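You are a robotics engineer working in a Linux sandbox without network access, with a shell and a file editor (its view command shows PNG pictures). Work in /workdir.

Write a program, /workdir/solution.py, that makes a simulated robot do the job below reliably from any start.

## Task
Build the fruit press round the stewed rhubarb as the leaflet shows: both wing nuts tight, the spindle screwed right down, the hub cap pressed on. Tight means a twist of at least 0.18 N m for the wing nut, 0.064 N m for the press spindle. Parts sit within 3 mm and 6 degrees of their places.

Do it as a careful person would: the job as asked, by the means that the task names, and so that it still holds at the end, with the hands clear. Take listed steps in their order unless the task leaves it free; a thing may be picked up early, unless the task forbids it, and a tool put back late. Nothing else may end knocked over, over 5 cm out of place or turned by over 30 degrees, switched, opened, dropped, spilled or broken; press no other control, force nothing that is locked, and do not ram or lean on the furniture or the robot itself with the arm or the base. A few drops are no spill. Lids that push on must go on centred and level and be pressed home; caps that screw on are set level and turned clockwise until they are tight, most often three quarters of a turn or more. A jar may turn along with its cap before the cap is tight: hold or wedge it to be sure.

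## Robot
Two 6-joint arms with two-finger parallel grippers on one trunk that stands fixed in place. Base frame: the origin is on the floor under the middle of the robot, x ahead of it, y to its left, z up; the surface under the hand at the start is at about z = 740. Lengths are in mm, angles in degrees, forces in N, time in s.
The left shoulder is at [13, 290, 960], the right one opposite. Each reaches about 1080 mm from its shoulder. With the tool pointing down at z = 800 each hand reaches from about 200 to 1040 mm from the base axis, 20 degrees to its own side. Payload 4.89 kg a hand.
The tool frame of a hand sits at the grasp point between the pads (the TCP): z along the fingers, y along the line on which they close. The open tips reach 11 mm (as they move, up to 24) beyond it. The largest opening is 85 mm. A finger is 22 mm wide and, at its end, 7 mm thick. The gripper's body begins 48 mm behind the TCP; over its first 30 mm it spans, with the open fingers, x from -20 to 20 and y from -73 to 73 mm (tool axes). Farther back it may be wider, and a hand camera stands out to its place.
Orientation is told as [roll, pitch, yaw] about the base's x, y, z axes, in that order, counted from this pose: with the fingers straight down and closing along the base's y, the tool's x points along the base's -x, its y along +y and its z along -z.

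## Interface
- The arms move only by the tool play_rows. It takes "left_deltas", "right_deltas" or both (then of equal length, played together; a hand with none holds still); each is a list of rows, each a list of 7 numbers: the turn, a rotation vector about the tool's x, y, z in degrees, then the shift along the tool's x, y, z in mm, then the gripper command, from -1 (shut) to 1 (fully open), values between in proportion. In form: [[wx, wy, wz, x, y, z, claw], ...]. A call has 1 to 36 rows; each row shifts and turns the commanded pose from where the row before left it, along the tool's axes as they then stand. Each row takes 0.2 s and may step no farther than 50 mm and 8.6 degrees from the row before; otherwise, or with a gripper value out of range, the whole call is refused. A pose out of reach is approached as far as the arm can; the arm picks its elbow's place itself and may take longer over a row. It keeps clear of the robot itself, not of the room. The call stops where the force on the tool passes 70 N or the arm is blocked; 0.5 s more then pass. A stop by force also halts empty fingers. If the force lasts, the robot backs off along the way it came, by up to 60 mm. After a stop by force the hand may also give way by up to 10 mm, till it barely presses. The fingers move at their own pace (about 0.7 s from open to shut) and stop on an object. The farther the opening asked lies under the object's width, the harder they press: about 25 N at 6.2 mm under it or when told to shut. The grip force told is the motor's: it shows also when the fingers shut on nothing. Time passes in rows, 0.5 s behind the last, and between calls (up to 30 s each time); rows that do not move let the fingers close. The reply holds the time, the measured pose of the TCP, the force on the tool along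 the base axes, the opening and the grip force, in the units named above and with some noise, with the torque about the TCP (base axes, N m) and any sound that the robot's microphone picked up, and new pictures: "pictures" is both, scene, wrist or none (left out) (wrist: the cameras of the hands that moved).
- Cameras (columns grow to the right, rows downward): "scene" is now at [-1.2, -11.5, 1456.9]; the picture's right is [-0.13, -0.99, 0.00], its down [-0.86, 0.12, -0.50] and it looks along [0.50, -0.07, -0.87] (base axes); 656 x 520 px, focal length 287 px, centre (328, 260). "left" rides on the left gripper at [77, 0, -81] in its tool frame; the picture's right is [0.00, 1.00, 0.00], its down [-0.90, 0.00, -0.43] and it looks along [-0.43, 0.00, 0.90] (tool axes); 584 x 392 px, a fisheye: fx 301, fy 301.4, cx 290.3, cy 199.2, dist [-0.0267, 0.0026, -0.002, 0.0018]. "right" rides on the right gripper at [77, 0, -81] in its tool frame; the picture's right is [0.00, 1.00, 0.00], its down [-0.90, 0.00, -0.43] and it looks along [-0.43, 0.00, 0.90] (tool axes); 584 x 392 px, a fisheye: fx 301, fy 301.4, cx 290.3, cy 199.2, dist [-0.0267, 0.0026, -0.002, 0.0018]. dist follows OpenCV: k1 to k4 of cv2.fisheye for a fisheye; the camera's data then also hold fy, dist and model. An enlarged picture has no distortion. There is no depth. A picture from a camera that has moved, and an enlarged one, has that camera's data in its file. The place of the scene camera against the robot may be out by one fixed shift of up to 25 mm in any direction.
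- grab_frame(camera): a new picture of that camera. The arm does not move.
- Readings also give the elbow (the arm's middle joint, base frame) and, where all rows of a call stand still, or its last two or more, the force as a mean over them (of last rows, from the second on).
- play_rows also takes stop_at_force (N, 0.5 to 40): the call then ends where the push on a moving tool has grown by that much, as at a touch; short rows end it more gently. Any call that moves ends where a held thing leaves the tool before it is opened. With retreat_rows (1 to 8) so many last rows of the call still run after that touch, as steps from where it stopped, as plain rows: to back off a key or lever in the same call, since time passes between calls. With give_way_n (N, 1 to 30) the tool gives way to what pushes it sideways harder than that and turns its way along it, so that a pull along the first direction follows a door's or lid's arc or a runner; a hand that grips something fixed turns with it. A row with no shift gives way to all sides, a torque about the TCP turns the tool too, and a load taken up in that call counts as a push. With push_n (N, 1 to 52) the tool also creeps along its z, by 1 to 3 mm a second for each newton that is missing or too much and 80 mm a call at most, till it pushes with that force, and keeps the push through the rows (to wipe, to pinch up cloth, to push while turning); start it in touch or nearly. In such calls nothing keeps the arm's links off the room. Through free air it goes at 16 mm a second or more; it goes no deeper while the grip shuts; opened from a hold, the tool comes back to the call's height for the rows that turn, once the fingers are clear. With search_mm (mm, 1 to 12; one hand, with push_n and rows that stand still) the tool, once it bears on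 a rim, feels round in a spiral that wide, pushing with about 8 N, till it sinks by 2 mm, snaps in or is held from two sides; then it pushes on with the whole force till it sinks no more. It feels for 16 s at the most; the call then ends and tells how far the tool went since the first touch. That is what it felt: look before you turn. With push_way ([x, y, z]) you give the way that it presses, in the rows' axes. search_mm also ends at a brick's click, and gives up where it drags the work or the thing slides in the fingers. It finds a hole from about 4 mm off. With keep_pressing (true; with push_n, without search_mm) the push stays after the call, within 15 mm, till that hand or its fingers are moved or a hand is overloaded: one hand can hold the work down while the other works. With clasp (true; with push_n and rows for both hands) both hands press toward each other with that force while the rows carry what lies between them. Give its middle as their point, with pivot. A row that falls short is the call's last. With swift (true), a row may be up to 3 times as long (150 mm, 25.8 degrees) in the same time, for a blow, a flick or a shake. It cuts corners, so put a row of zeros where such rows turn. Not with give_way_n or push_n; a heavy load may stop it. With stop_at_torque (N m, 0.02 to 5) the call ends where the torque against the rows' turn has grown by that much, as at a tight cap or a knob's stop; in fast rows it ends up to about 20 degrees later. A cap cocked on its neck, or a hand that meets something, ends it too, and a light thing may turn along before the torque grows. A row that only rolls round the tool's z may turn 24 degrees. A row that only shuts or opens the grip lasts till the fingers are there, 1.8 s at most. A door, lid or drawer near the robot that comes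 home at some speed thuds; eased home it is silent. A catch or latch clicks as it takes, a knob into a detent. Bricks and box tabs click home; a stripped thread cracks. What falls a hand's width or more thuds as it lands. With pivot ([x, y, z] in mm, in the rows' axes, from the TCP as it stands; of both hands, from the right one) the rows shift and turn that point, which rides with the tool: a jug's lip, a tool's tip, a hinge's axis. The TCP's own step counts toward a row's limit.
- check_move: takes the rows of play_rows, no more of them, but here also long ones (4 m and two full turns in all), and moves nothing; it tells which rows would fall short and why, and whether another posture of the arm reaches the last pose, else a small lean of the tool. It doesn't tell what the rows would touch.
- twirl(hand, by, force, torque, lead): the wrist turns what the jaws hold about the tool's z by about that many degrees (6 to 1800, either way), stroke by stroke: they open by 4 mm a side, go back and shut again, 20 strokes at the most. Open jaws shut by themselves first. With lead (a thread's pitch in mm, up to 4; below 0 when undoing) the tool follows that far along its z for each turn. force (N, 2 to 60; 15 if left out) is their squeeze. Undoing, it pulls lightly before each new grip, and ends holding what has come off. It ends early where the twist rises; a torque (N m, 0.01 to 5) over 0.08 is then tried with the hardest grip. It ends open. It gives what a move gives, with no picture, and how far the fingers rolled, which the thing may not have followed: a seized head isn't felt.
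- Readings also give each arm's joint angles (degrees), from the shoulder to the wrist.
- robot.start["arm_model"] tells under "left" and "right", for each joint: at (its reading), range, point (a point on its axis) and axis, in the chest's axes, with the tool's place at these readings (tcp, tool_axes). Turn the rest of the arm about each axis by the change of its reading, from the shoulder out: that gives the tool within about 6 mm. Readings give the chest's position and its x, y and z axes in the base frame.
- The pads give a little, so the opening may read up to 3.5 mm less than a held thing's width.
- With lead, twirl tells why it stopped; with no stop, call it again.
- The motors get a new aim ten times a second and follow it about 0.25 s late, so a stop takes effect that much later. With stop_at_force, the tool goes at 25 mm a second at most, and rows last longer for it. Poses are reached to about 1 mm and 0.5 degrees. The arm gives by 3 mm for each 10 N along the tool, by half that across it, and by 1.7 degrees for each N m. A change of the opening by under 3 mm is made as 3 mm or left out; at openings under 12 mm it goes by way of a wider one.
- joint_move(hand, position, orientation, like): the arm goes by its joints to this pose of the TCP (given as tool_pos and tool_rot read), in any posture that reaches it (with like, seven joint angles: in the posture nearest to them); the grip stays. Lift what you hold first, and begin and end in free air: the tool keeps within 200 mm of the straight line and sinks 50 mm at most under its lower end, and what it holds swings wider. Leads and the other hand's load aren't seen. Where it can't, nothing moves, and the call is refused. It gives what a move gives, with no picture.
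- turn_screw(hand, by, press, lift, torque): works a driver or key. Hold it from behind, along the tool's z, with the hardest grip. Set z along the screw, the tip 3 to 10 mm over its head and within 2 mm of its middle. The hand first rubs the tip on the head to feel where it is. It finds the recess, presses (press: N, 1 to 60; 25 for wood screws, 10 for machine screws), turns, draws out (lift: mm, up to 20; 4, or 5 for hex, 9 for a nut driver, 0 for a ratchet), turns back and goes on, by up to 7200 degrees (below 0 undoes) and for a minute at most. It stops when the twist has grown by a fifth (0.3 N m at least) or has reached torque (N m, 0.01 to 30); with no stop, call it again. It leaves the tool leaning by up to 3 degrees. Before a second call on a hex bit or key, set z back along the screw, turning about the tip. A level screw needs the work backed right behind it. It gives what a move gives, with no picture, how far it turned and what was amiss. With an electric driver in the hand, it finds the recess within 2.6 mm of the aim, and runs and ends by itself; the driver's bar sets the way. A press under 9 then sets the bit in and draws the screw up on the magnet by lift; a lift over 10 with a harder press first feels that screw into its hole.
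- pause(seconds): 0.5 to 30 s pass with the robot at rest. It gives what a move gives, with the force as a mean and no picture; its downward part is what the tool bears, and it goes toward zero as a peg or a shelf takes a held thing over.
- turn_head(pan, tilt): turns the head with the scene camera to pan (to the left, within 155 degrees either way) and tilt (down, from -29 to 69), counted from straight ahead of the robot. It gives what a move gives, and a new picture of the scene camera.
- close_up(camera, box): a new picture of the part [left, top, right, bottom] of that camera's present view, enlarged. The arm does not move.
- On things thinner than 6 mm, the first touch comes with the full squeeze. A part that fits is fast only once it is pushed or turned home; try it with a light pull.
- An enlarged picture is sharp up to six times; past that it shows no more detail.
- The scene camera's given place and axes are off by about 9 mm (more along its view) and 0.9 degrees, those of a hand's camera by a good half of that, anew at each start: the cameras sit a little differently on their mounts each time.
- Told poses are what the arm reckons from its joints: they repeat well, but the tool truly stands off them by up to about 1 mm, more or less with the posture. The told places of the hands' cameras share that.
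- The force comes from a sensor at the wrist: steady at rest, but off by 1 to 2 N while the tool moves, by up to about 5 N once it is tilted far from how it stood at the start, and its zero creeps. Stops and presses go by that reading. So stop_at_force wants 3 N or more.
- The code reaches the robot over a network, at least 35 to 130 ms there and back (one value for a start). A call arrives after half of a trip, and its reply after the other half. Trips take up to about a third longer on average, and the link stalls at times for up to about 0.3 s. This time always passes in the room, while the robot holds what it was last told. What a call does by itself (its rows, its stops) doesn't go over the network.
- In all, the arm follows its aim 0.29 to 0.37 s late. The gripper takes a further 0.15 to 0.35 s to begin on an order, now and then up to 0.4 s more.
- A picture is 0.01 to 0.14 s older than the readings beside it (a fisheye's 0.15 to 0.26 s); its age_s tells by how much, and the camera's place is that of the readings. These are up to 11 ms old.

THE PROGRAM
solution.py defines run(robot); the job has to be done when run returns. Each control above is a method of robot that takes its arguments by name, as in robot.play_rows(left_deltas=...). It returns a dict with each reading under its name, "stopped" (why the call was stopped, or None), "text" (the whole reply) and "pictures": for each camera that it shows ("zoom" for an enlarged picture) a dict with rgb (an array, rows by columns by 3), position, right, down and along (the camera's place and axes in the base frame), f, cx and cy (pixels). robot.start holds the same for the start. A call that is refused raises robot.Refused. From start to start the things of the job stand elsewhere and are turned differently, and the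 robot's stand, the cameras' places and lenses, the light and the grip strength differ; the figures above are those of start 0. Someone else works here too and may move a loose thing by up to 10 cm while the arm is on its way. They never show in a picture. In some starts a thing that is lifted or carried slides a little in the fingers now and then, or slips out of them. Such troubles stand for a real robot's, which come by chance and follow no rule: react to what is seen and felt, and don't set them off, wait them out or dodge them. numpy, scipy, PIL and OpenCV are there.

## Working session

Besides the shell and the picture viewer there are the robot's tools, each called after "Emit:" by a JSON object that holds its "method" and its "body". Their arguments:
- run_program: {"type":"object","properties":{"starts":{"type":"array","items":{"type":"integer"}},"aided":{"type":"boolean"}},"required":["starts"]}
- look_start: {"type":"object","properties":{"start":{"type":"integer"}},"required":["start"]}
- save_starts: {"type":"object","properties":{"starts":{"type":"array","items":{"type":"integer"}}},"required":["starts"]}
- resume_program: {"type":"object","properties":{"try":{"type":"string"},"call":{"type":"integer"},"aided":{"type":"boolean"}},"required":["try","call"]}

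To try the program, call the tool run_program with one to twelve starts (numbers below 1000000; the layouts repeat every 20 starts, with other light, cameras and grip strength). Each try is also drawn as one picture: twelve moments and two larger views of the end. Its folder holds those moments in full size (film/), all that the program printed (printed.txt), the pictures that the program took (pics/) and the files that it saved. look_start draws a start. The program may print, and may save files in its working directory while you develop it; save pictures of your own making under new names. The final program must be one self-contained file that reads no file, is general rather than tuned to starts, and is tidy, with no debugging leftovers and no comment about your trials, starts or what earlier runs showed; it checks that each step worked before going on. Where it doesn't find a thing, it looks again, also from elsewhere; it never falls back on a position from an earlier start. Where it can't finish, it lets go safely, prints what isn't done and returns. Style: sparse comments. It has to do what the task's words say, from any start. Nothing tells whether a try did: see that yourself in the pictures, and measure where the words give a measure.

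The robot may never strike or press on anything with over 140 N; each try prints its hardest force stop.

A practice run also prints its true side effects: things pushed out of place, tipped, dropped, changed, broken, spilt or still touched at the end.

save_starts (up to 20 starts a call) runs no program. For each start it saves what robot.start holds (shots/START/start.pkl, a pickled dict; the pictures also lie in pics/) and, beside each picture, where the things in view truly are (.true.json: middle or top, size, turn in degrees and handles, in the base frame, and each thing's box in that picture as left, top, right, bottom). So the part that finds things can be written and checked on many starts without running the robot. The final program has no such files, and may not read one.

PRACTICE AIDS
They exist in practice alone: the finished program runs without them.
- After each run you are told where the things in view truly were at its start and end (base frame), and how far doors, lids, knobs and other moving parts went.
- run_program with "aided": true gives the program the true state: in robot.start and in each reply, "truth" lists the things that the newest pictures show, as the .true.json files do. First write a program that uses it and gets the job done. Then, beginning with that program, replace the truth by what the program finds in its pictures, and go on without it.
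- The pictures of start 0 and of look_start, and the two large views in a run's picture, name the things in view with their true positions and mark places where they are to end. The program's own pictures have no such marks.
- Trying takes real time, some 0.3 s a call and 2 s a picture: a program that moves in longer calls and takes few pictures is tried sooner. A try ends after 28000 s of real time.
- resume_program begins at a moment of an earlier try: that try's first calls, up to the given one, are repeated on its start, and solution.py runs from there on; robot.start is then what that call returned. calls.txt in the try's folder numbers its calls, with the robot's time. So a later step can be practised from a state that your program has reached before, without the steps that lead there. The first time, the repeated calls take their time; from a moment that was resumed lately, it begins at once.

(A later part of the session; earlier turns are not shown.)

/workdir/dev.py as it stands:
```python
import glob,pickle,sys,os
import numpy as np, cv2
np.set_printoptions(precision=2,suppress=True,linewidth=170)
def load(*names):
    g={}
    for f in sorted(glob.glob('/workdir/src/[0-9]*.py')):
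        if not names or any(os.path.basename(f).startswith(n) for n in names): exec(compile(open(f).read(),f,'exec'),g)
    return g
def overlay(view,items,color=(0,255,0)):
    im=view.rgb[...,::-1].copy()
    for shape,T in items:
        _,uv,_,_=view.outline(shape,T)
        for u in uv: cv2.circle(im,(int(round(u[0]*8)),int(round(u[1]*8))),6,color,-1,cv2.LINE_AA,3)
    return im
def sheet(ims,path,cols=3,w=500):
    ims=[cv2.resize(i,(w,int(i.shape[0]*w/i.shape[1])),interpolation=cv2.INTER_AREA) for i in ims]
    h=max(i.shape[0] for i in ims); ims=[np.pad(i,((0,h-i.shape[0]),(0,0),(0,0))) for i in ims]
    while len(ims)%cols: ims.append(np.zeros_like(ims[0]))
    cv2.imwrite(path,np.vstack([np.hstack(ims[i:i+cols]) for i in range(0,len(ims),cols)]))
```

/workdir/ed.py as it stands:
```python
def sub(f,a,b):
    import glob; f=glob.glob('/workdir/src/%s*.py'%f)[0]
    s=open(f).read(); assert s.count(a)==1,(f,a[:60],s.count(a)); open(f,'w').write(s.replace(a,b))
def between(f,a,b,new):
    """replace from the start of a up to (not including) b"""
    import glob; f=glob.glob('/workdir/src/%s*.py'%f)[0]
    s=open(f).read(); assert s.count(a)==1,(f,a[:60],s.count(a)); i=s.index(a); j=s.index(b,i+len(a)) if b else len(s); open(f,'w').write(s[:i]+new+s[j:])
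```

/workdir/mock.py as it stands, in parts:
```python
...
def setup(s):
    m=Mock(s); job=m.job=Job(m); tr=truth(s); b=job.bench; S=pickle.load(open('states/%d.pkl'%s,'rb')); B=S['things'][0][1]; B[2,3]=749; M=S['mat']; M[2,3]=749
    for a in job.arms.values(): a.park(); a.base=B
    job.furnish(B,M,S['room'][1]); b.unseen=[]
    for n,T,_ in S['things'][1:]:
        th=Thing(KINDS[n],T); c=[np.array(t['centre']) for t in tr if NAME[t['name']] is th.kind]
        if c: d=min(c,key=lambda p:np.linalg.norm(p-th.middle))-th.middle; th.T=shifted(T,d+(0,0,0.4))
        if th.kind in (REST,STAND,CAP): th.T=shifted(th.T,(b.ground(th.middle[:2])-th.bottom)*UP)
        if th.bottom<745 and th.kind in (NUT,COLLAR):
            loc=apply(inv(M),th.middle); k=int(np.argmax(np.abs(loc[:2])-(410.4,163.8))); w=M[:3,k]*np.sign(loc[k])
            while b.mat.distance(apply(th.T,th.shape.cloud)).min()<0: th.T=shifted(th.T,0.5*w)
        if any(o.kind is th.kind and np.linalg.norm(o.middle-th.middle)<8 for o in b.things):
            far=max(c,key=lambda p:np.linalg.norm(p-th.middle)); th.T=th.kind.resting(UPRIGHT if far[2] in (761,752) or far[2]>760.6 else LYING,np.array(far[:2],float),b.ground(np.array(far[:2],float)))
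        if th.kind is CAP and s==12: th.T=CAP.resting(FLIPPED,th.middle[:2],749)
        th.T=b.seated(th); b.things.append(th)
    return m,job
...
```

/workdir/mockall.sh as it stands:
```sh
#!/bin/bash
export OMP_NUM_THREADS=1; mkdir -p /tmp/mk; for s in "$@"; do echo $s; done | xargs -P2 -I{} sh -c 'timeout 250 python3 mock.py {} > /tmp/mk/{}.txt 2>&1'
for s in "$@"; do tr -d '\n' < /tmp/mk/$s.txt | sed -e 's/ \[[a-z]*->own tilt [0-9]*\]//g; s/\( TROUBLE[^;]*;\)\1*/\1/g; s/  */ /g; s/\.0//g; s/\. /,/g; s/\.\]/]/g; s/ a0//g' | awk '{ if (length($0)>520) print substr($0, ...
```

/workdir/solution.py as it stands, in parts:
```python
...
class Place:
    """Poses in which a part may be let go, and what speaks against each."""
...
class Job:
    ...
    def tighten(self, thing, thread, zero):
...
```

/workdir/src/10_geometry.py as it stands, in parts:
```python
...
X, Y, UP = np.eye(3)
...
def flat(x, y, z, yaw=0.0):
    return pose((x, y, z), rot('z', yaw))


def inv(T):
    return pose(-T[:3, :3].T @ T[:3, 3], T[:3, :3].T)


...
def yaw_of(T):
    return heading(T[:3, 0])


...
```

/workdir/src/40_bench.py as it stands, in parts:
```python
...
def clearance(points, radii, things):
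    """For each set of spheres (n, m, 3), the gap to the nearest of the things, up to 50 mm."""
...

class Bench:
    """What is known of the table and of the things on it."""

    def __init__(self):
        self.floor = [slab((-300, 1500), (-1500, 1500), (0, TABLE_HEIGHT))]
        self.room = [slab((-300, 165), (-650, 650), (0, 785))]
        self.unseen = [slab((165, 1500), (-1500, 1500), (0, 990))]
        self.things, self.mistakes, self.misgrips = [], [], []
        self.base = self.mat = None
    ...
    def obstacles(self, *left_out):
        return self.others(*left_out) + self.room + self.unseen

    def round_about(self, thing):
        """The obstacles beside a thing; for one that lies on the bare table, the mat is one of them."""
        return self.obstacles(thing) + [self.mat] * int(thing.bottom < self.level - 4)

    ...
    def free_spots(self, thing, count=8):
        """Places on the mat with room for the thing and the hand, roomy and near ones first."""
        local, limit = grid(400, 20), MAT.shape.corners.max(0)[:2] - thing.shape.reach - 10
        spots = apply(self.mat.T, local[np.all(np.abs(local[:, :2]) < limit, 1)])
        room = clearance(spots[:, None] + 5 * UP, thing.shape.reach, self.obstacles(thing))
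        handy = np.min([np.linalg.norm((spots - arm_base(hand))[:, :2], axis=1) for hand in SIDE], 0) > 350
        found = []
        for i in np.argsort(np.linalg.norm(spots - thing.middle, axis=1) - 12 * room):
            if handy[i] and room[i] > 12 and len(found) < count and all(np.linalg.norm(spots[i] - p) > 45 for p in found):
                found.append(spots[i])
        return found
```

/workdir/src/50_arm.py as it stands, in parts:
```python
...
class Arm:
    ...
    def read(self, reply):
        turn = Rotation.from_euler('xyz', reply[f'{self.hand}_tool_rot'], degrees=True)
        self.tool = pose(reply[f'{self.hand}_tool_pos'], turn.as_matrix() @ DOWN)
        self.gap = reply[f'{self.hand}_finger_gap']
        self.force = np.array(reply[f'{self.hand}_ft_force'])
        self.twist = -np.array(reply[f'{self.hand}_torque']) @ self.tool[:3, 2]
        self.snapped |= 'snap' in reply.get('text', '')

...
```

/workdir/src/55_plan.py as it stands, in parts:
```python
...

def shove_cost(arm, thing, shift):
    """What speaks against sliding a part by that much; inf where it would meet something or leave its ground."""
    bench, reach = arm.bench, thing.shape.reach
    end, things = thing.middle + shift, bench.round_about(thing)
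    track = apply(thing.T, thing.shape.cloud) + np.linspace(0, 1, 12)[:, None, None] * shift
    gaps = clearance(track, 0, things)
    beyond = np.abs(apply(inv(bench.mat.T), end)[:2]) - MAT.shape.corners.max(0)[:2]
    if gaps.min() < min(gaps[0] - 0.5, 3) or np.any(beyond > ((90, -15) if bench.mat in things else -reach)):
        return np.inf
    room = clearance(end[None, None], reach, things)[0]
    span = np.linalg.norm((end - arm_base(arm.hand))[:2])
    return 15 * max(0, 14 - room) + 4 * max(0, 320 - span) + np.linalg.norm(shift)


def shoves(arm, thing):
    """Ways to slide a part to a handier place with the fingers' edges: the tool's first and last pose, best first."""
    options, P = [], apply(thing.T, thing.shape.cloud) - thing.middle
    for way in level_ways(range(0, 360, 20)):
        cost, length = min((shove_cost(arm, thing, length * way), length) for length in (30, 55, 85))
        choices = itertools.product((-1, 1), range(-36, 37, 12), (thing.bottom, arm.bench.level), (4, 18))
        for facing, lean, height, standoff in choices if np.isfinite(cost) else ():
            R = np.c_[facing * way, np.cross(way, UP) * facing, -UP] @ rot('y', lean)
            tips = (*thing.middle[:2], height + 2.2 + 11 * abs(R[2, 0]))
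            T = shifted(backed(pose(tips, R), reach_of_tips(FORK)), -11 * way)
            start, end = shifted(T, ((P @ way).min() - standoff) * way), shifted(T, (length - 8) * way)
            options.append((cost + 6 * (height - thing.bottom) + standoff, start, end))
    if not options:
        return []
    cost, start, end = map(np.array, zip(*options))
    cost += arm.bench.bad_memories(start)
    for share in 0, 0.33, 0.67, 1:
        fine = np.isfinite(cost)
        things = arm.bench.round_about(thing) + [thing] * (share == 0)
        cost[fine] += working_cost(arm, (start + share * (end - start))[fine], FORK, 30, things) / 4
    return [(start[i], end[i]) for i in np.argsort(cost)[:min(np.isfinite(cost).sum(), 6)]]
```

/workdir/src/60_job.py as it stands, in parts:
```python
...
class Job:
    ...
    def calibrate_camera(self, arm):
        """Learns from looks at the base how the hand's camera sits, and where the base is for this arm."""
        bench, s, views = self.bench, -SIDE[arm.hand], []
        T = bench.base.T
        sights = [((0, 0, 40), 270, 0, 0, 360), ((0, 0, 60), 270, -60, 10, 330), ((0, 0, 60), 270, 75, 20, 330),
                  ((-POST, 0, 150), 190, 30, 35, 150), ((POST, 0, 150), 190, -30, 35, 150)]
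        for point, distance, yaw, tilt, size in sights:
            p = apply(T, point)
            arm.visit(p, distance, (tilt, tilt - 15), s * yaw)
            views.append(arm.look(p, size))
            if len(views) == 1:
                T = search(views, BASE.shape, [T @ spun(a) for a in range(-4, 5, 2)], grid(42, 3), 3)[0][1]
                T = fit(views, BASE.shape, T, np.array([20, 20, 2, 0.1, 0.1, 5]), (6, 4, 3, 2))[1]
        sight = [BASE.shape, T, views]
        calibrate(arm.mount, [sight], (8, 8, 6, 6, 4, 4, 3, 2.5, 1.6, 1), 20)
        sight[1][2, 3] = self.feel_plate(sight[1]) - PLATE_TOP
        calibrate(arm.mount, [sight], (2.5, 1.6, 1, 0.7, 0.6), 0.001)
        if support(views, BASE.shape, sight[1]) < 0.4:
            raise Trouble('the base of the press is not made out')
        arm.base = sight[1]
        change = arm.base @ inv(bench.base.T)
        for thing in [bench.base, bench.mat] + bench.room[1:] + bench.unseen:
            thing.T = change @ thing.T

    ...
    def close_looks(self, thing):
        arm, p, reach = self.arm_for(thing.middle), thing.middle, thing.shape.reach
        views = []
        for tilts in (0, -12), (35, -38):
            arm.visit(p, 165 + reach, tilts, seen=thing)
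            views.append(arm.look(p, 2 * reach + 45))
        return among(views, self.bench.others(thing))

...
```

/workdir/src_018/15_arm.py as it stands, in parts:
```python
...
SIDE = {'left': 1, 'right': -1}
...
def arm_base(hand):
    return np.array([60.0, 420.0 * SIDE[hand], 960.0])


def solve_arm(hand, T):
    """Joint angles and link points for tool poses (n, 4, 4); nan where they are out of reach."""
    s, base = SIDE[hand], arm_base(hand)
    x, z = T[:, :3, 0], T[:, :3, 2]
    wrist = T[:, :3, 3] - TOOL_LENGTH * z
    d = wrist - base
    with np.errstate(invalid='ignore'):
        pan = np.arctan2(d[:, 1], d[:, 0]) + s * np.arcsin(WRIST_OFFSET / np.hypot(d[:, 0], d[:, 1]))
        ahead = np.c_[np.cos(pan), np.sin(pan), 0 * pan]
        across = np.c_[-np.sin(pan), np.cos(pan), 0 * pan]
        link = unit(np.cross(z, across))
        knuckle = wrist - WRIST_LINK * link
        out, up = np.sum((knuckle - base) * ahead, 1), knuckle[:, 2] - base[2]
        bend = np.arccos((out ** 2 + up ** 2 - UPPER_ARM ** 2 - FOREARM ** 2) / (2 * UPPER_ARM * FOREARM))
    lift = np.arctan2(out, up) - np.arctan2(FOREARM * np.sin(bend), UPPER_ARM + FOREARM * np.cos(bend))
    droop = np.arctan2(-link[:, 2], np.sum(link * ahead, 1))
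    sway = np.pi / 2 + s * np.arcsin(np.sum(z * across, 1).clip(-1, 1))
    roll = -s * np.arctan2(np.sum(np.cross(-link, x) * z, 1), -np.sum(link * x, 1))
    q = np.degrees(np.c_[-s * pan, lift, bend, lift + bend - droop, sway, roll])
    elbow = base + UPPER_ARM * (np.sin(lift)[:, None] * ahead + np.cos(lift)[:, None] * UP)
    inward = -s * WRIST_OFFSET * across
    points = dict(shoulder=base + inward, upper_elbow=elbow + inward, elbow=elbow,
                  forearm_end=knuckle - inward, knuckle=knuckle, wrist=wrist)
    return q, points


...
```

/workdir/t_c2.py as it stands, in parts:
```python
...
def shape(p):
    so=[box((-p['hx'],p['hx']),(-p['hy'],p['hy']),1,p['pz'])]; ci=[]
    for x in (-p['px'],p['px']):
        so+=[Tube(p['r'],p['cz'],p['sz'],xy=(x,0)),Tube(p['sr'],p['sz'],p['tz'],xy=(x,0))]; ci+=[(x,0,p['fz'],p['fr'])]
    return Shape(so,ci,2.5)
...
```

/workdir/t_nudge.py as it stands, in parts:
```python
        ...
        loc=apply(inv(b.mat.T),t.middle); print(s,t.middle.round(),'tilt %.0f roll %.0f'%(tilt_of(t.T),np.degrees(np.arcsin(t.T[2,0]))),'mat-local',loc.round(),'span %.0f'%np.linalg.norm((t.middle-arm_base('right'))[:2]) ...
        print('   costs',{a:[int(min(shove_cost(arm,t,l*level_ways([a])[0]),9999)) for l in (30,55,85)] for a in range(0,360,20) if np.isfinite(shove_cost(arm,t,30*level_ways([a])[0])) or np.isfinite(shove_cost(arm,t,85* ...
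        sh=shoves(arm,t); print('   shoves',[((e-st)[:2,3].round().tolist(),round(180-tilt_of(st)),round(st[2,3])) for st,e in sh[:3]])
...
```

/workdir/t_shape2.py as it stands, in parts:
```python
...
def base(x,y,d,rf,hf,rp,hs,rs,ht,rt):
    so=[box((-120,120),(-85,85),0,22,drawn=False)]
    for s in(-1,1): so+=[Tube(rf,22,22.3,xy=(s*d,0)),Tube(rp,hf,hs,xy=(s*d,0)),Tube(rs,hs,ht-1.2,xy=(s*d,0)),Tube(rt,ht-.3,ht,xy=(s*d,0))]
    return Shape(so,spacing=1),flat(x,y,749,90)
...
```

View /workdir/pics/m.png

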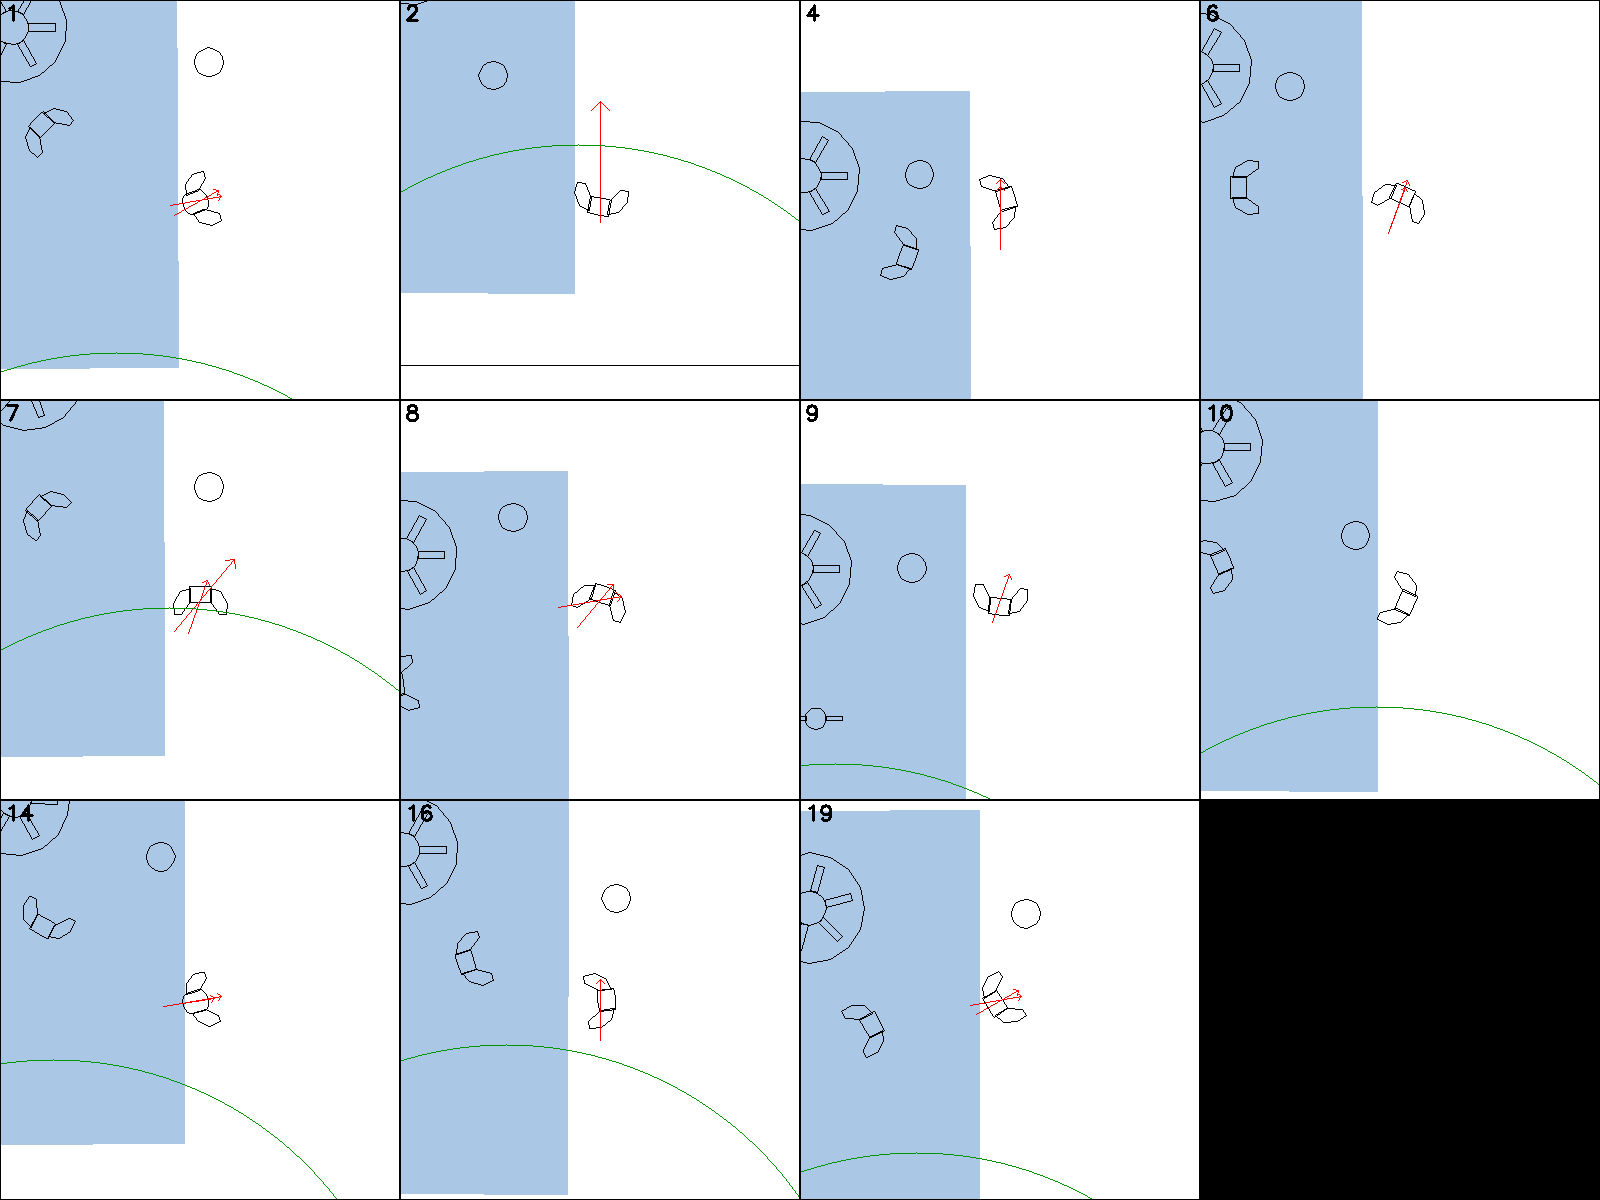

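```bash
cd /workdir && export OMP_NUM_THREADS=1 && python3 - <<'E'
from ed import *
import glob,pickle,numpy as np
print([round(float(np.degrees(np.arccos(pickle.load(open(f,'rb'))['mat'][2,2].clip(-1,1)))),2) for f in glob.glob('runs/018*/state00.pkl')])
sub('60',"""        change = arm.base @ inv(bench.base.T)
        for thing in [bench.base, bench.mat] + bench.room[1:] + bench.unseen:
""","""        level = flat(*arm.base[:3, 3], yaw_of(arm.base))
        change = level @ inv(flat(*bench.base.T[:3, 3], yaw_of(bench.base.T)))
        bench.base.T = level
        for thing in [bench.mat] + bench.room[1:] + bench.unseen:
""")
sub('15',"def solve_arm(hand, T):",'''def elbow_room(P):
    """How far points lie from the nearer of the arms' upright axes."""
    return np.min([np.linalg.norm((P - arm_base(hand))[..., :2], axis=-1) for hand in SIDE], 0)


def solve_arm(hand, T):''')
sub('40',"handy = np.min([np.linalg.norm((spots - arm_base(hand))[:, :2], axis=1) for hand in SIDE], 0) > 350","handy = elbow_room(spots) > 350")
sub('55',"""    span = np.linalg.norm((end - arm_base(arm.hand))[:2])
    return 15 * max(0, 14 - room) + 4 * max(0, 320 - span) + np.linalg.norm(shift)""","""    return 15 * max(0, 14 - room) + 4 * max(0, 320 - elbow_room(end)) + np.linalg.norm(shift)""")
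sub('55',"def shove_cost(arm, thing, shift):","def shove_cost(bench, thing, shift):")
sub('55',"    bench, reach = arm.bench, thing.shape.reach\n    end, things = thing.middle + shift, bench.round_about(thing)","    reach, end, things = thing.shape.reach, thing.middle + shift, bench.round_about(thing)")
sub('55',"shove_cost(arm, thing, length * way)","shove_cost(arm.bench, thing, length * way)")
sub('60',"for tilts in (0, -12), (35, -38):","for tilts in (0, -12, 15), (35, -38, -52):")
s=open('mock.py').read(); s=s.replace("M=S['mat']; M[2,3]=749","M=flat(*S['mat'][:2,3],749,yaw_of(S['mat']))"); open('mock.py','w').write(s)
s=open('t_nudge.py').read(); s=s.replace("shove_cost(arm,","shove_cost(b,"); open('t_nudge.py','w').write(s)
E
python3 t_nudge.py 2 10 16 2>&1 | grep shoves; time ./mockall.sh 2 10 0 3 5 13 14 15 16 17 18 19
```

```text
[0.43, 0.3, 0.3, 0.2, 0.13, 0.17, 0.29, 0.17, 0.15, 0.17, 0.04, 0.39]
   shoves [([87.0, -32.0], 24, 778), ([101.0, -37.0], 24, 778), ([87.0, -32.0], 36, 777)]
   shoves [([8.0, -45.0], 12, 777), ([-7.0, -40.0], 12, 777), ([24.0, -42.0], 12, 777)]
   shoves [([7.0, -37.0], 12, 777), ([7.0, -37.0], 0, 776), ([7.0, -37.0], 12, 777)]
2 (board l l12 d7) (block l l12 d5) (collar r l-24 d7 a-4) (collar r l-24 d7 a-4) (nut l l0 d6) [nut->[ 319,-197] tilt 65] NUDGE True [-23,19] tilt 12 NUDGE True [-28,10] tilt 36 TROUBLE there is no place to look from;FAILED there is no place to look from done 12 sim 606 calls 347 cpu 39
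10 (block r l-24 d5) (collar r l12 d7) [nut->[ 424,-336] tilt 63] NUDGE True [ 5,-30] tilt 0 [nut->[ 413,-343] tilt 64] (spindle r l-12 d3 a4) [spindle->[ 550,-206] tilt 78] done 17 sim 1231 calls 705 cpu 46
0 (board l l12 d7) (block l l0 d7) (pad r l-12 d3) (collar r l-12 d7) (collar r l24 d7 a4) (washer r l0 d3 a4) LEVEL [nut->[ 505,-107] tilt 63] [nut->[ 420,-429] tilt 64] [spindle->[ 491,-223] tilt 82] done 17 sim 1261 calls 710 cpu 47
3 [nut->[ 576,-273] tilt 63] [nut->[ 621,-429] tilt 61] (spindle r l24 d5 a-4) [spindle->[ 780,-251] tilt 65] done 17 sim 1200 calls 696 cpu 43
5 (collar r l12 d7) [nut->[ 426,-388] tilt 67] [nut->[ 480,-426] tilt 65] (spindle r l-12 d7) (spindle r l0 d6 a4 rough) [spindle->[ 600,-254] tilt 87] done 17 sim 1210 calls 699 cpu 45
13 (collar r l-12 d7) [nut->[ 403,-341] tilt 67] [nut->[ 483,-380] tilt 64] (spindle r l-12 d7 a4) [spindle->[ 597,-204] tilt 77] done 17 sim 1194 calls 692 cpu 52
14 (block r l12 d7) (pad r l-12 d3) (collar r l36 d7 a4) (collar r l-12 d7) (nut r l0 d6 rough) [nut->[ 414,-429] tilt 0] [nut->[ 415,-442] tilt 64] NUDGE True [ -5,-30] tilt 0 [nut->[ 412,-475] tilt 37] [nut->[ 409,-481] tilt 64] (spindle r l-12 d7) [spindle->[ 551,-301] tilt 78] done 17 sim 1305 calls 750 cpu 49
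15 (block r l-12 d7) (collar r l0 d7 a4) (collar r l-12 d7) (nut r l0 d6 a2) [nut->[ 356,-240] tilt 63] [nut->[ 436,-381] tilt 65] (spindle r l-12 d7) [spindle->[ 540,-174] tilt 79] done 17 sim 1219 calls 700 cpu 47
16 (board l l12 d7) (block l l-12 d7) (block r l12 d7) (pad r l-24 d1.5) (collar r l-12 d7) (collar r l24 d3) [nut->[ 434,-422] tilt 63] (nut r l0 d6 a-2) [nut->[ 417,-428] tilt 68] (spindle r l-12 d5) (spindle r l0 d6 rough) (spindle r l-12 d7) [spindle->[465,138] tilt 0] (spindle l l36 d7) [spindle->[ 493,-226] tilt 54] done 17 sim 1290 calls 723 cpu 48
17 (nut r l0 d6 a2 rough) [nut->[ 593,-378] tilt 0] [nut->[ 595,-390] tilt 64] [nut->[ 521,-388] tilt 66] (spindle r l-12 d7) (spindle r l0 d6 rough) (spindle r l-12 d7) [spindle->[ 525,-410] tilt 0] (spindle r l-12 d7) [spindle->[ 645,-255] tilt 75] done 17 sim 1255 calls 733 cpu 54
18 (pad r l-12 d3) (collar r l0 d7 a-4) [nut->[ 445,-341] tilt 64] [nut->[ 505,-381] tilt 63] (spindle r l-12 d7) (spindle r l24 d6 a-4 rough) (spindle r l-12 d7) [spindle->[ 489,-346] tilt 24] (spindle r l-12 d7) [spindle->[ 590,-174] tilt 79] done 17 sim 1241 calls 718 cpu 54
19 (block r l-12 d3) (pad r l-12 d1.5 a7) LEVEL [nut->[ 408,-409] tilt 65] NUDGE True [ -5,-30] tilt 0 [nut->[ 434,-430] tilt 64] (spindle r l-12 d7) (spindle r l0 d6 rough) (spindle r l-12 d7) [spindle->[565,166] tilt 0] (spindle r l-12 d7) [spindle->[ 540,-223] tilt 76] done 17 sim 1312 calls 744 cpu 59
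real	5m3.632s
user	9m34.207s
sys	0m4.701s
```

```bash
cd /workdir && export OMP_NUM_THREADS=1 && python3 - <<'E'
from ed import *
sub('40',"class Bench:",'''def room_at(spots, reach, things):
    """The room that a part of that reach, and a hand over it, would have at each spot."""
    return np.minimum(clearance(spots[:, None] + 5 * UP, reach, things), clearance(spots[:, None] + 120 * UP, 75, things))


class Bench:''')
sub('40',"room = clearance(spots[:, None] + 5 * UP, thing.shape.reach, self.obstacles(thing))","room = room_at(spots, thing.shape.reach, self.obstacles(thing))")
sub('55',"room = clearance(end[None, None], reach, things)[0]","room = room_at(np.array([(*end[:2], thing.bottom)]), reach, things)[0]")
E
time ./mockall.sh 2 11; cat build.py
```

```text
2 (board l l12 d7) (block l l12 d5) (collar r l-24 d7 a-4) (collar r l-24 d7 a-4) (nut l l0 d6) [nut->[391,264] tilt 65] NUDGE True [ 80,-29] tilt 24 LEVEL [nut->[ 438,-377] tilt 65] done 17 sim 1243 calls 708 cpu 54
11 (board r l0 d7) (block l l0 d7) (block l l0 d7) (pad r l0 d4.5 a-4) (collar r l24 d5) (collar r l-12 d7) (washer r l0 d3 a4) (nut l l0 d6) [nut->[398,246] tilt 64] (nut l l0 d6) [nut->[378,246] tilt 63] (spindle r l-12 d7 a-4) (spindle r l0 d6 rough) [spindle->[ 489,-172] tilt 91] done 17 sim 1281 calls 713 cpu 54
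"""python3 build.py [final] | [stop=N] [resume=runs/xxx/stateNN.pkl] [extra=file.py]"""
import sys,glob,base64,pickle
a=dict(x.split('=') for x in sys.argv[1:] if '=' in x)
files=sorted(glob.glob('/workdir/src/[0-8]*.py'))
s=''.join(open(f).read() for f in files)
if 'final' not in sys.argv:
    s+=open('/workdir/src/90_debug.py').read()
    if 'stop' in a: s+='STOP_AT = %s\n'%a['stop']
    if 'noviews' in sys.argv: s+='SAVE_VIEWS = False\n'
    if 'resume' in a:
        raw=open(a['resume'],'rb').read(); s+='RESUME = %r\n'%base64.b64encode(raw); print('resume at call',pickle.loads(raw)['calls'])
    if 'extra' in a: s+=open(a['extra']).read()
open('/workdir/solution.py','w').write(s); print(len(s.split('\n')),'lines')
real	0m54.584s
user	1m46.234s
sys	0m0.933s
```

```bash
cd /workdir
python3 build.py && python3 -c "import ast;ast.parse(open('solution.py').read())" && df -h /workdir | tail -1 && du -sh runs
```

```text
2142 lines
/dev/vda        252G  8.0G   74G  10% /
6.4G	runs
```

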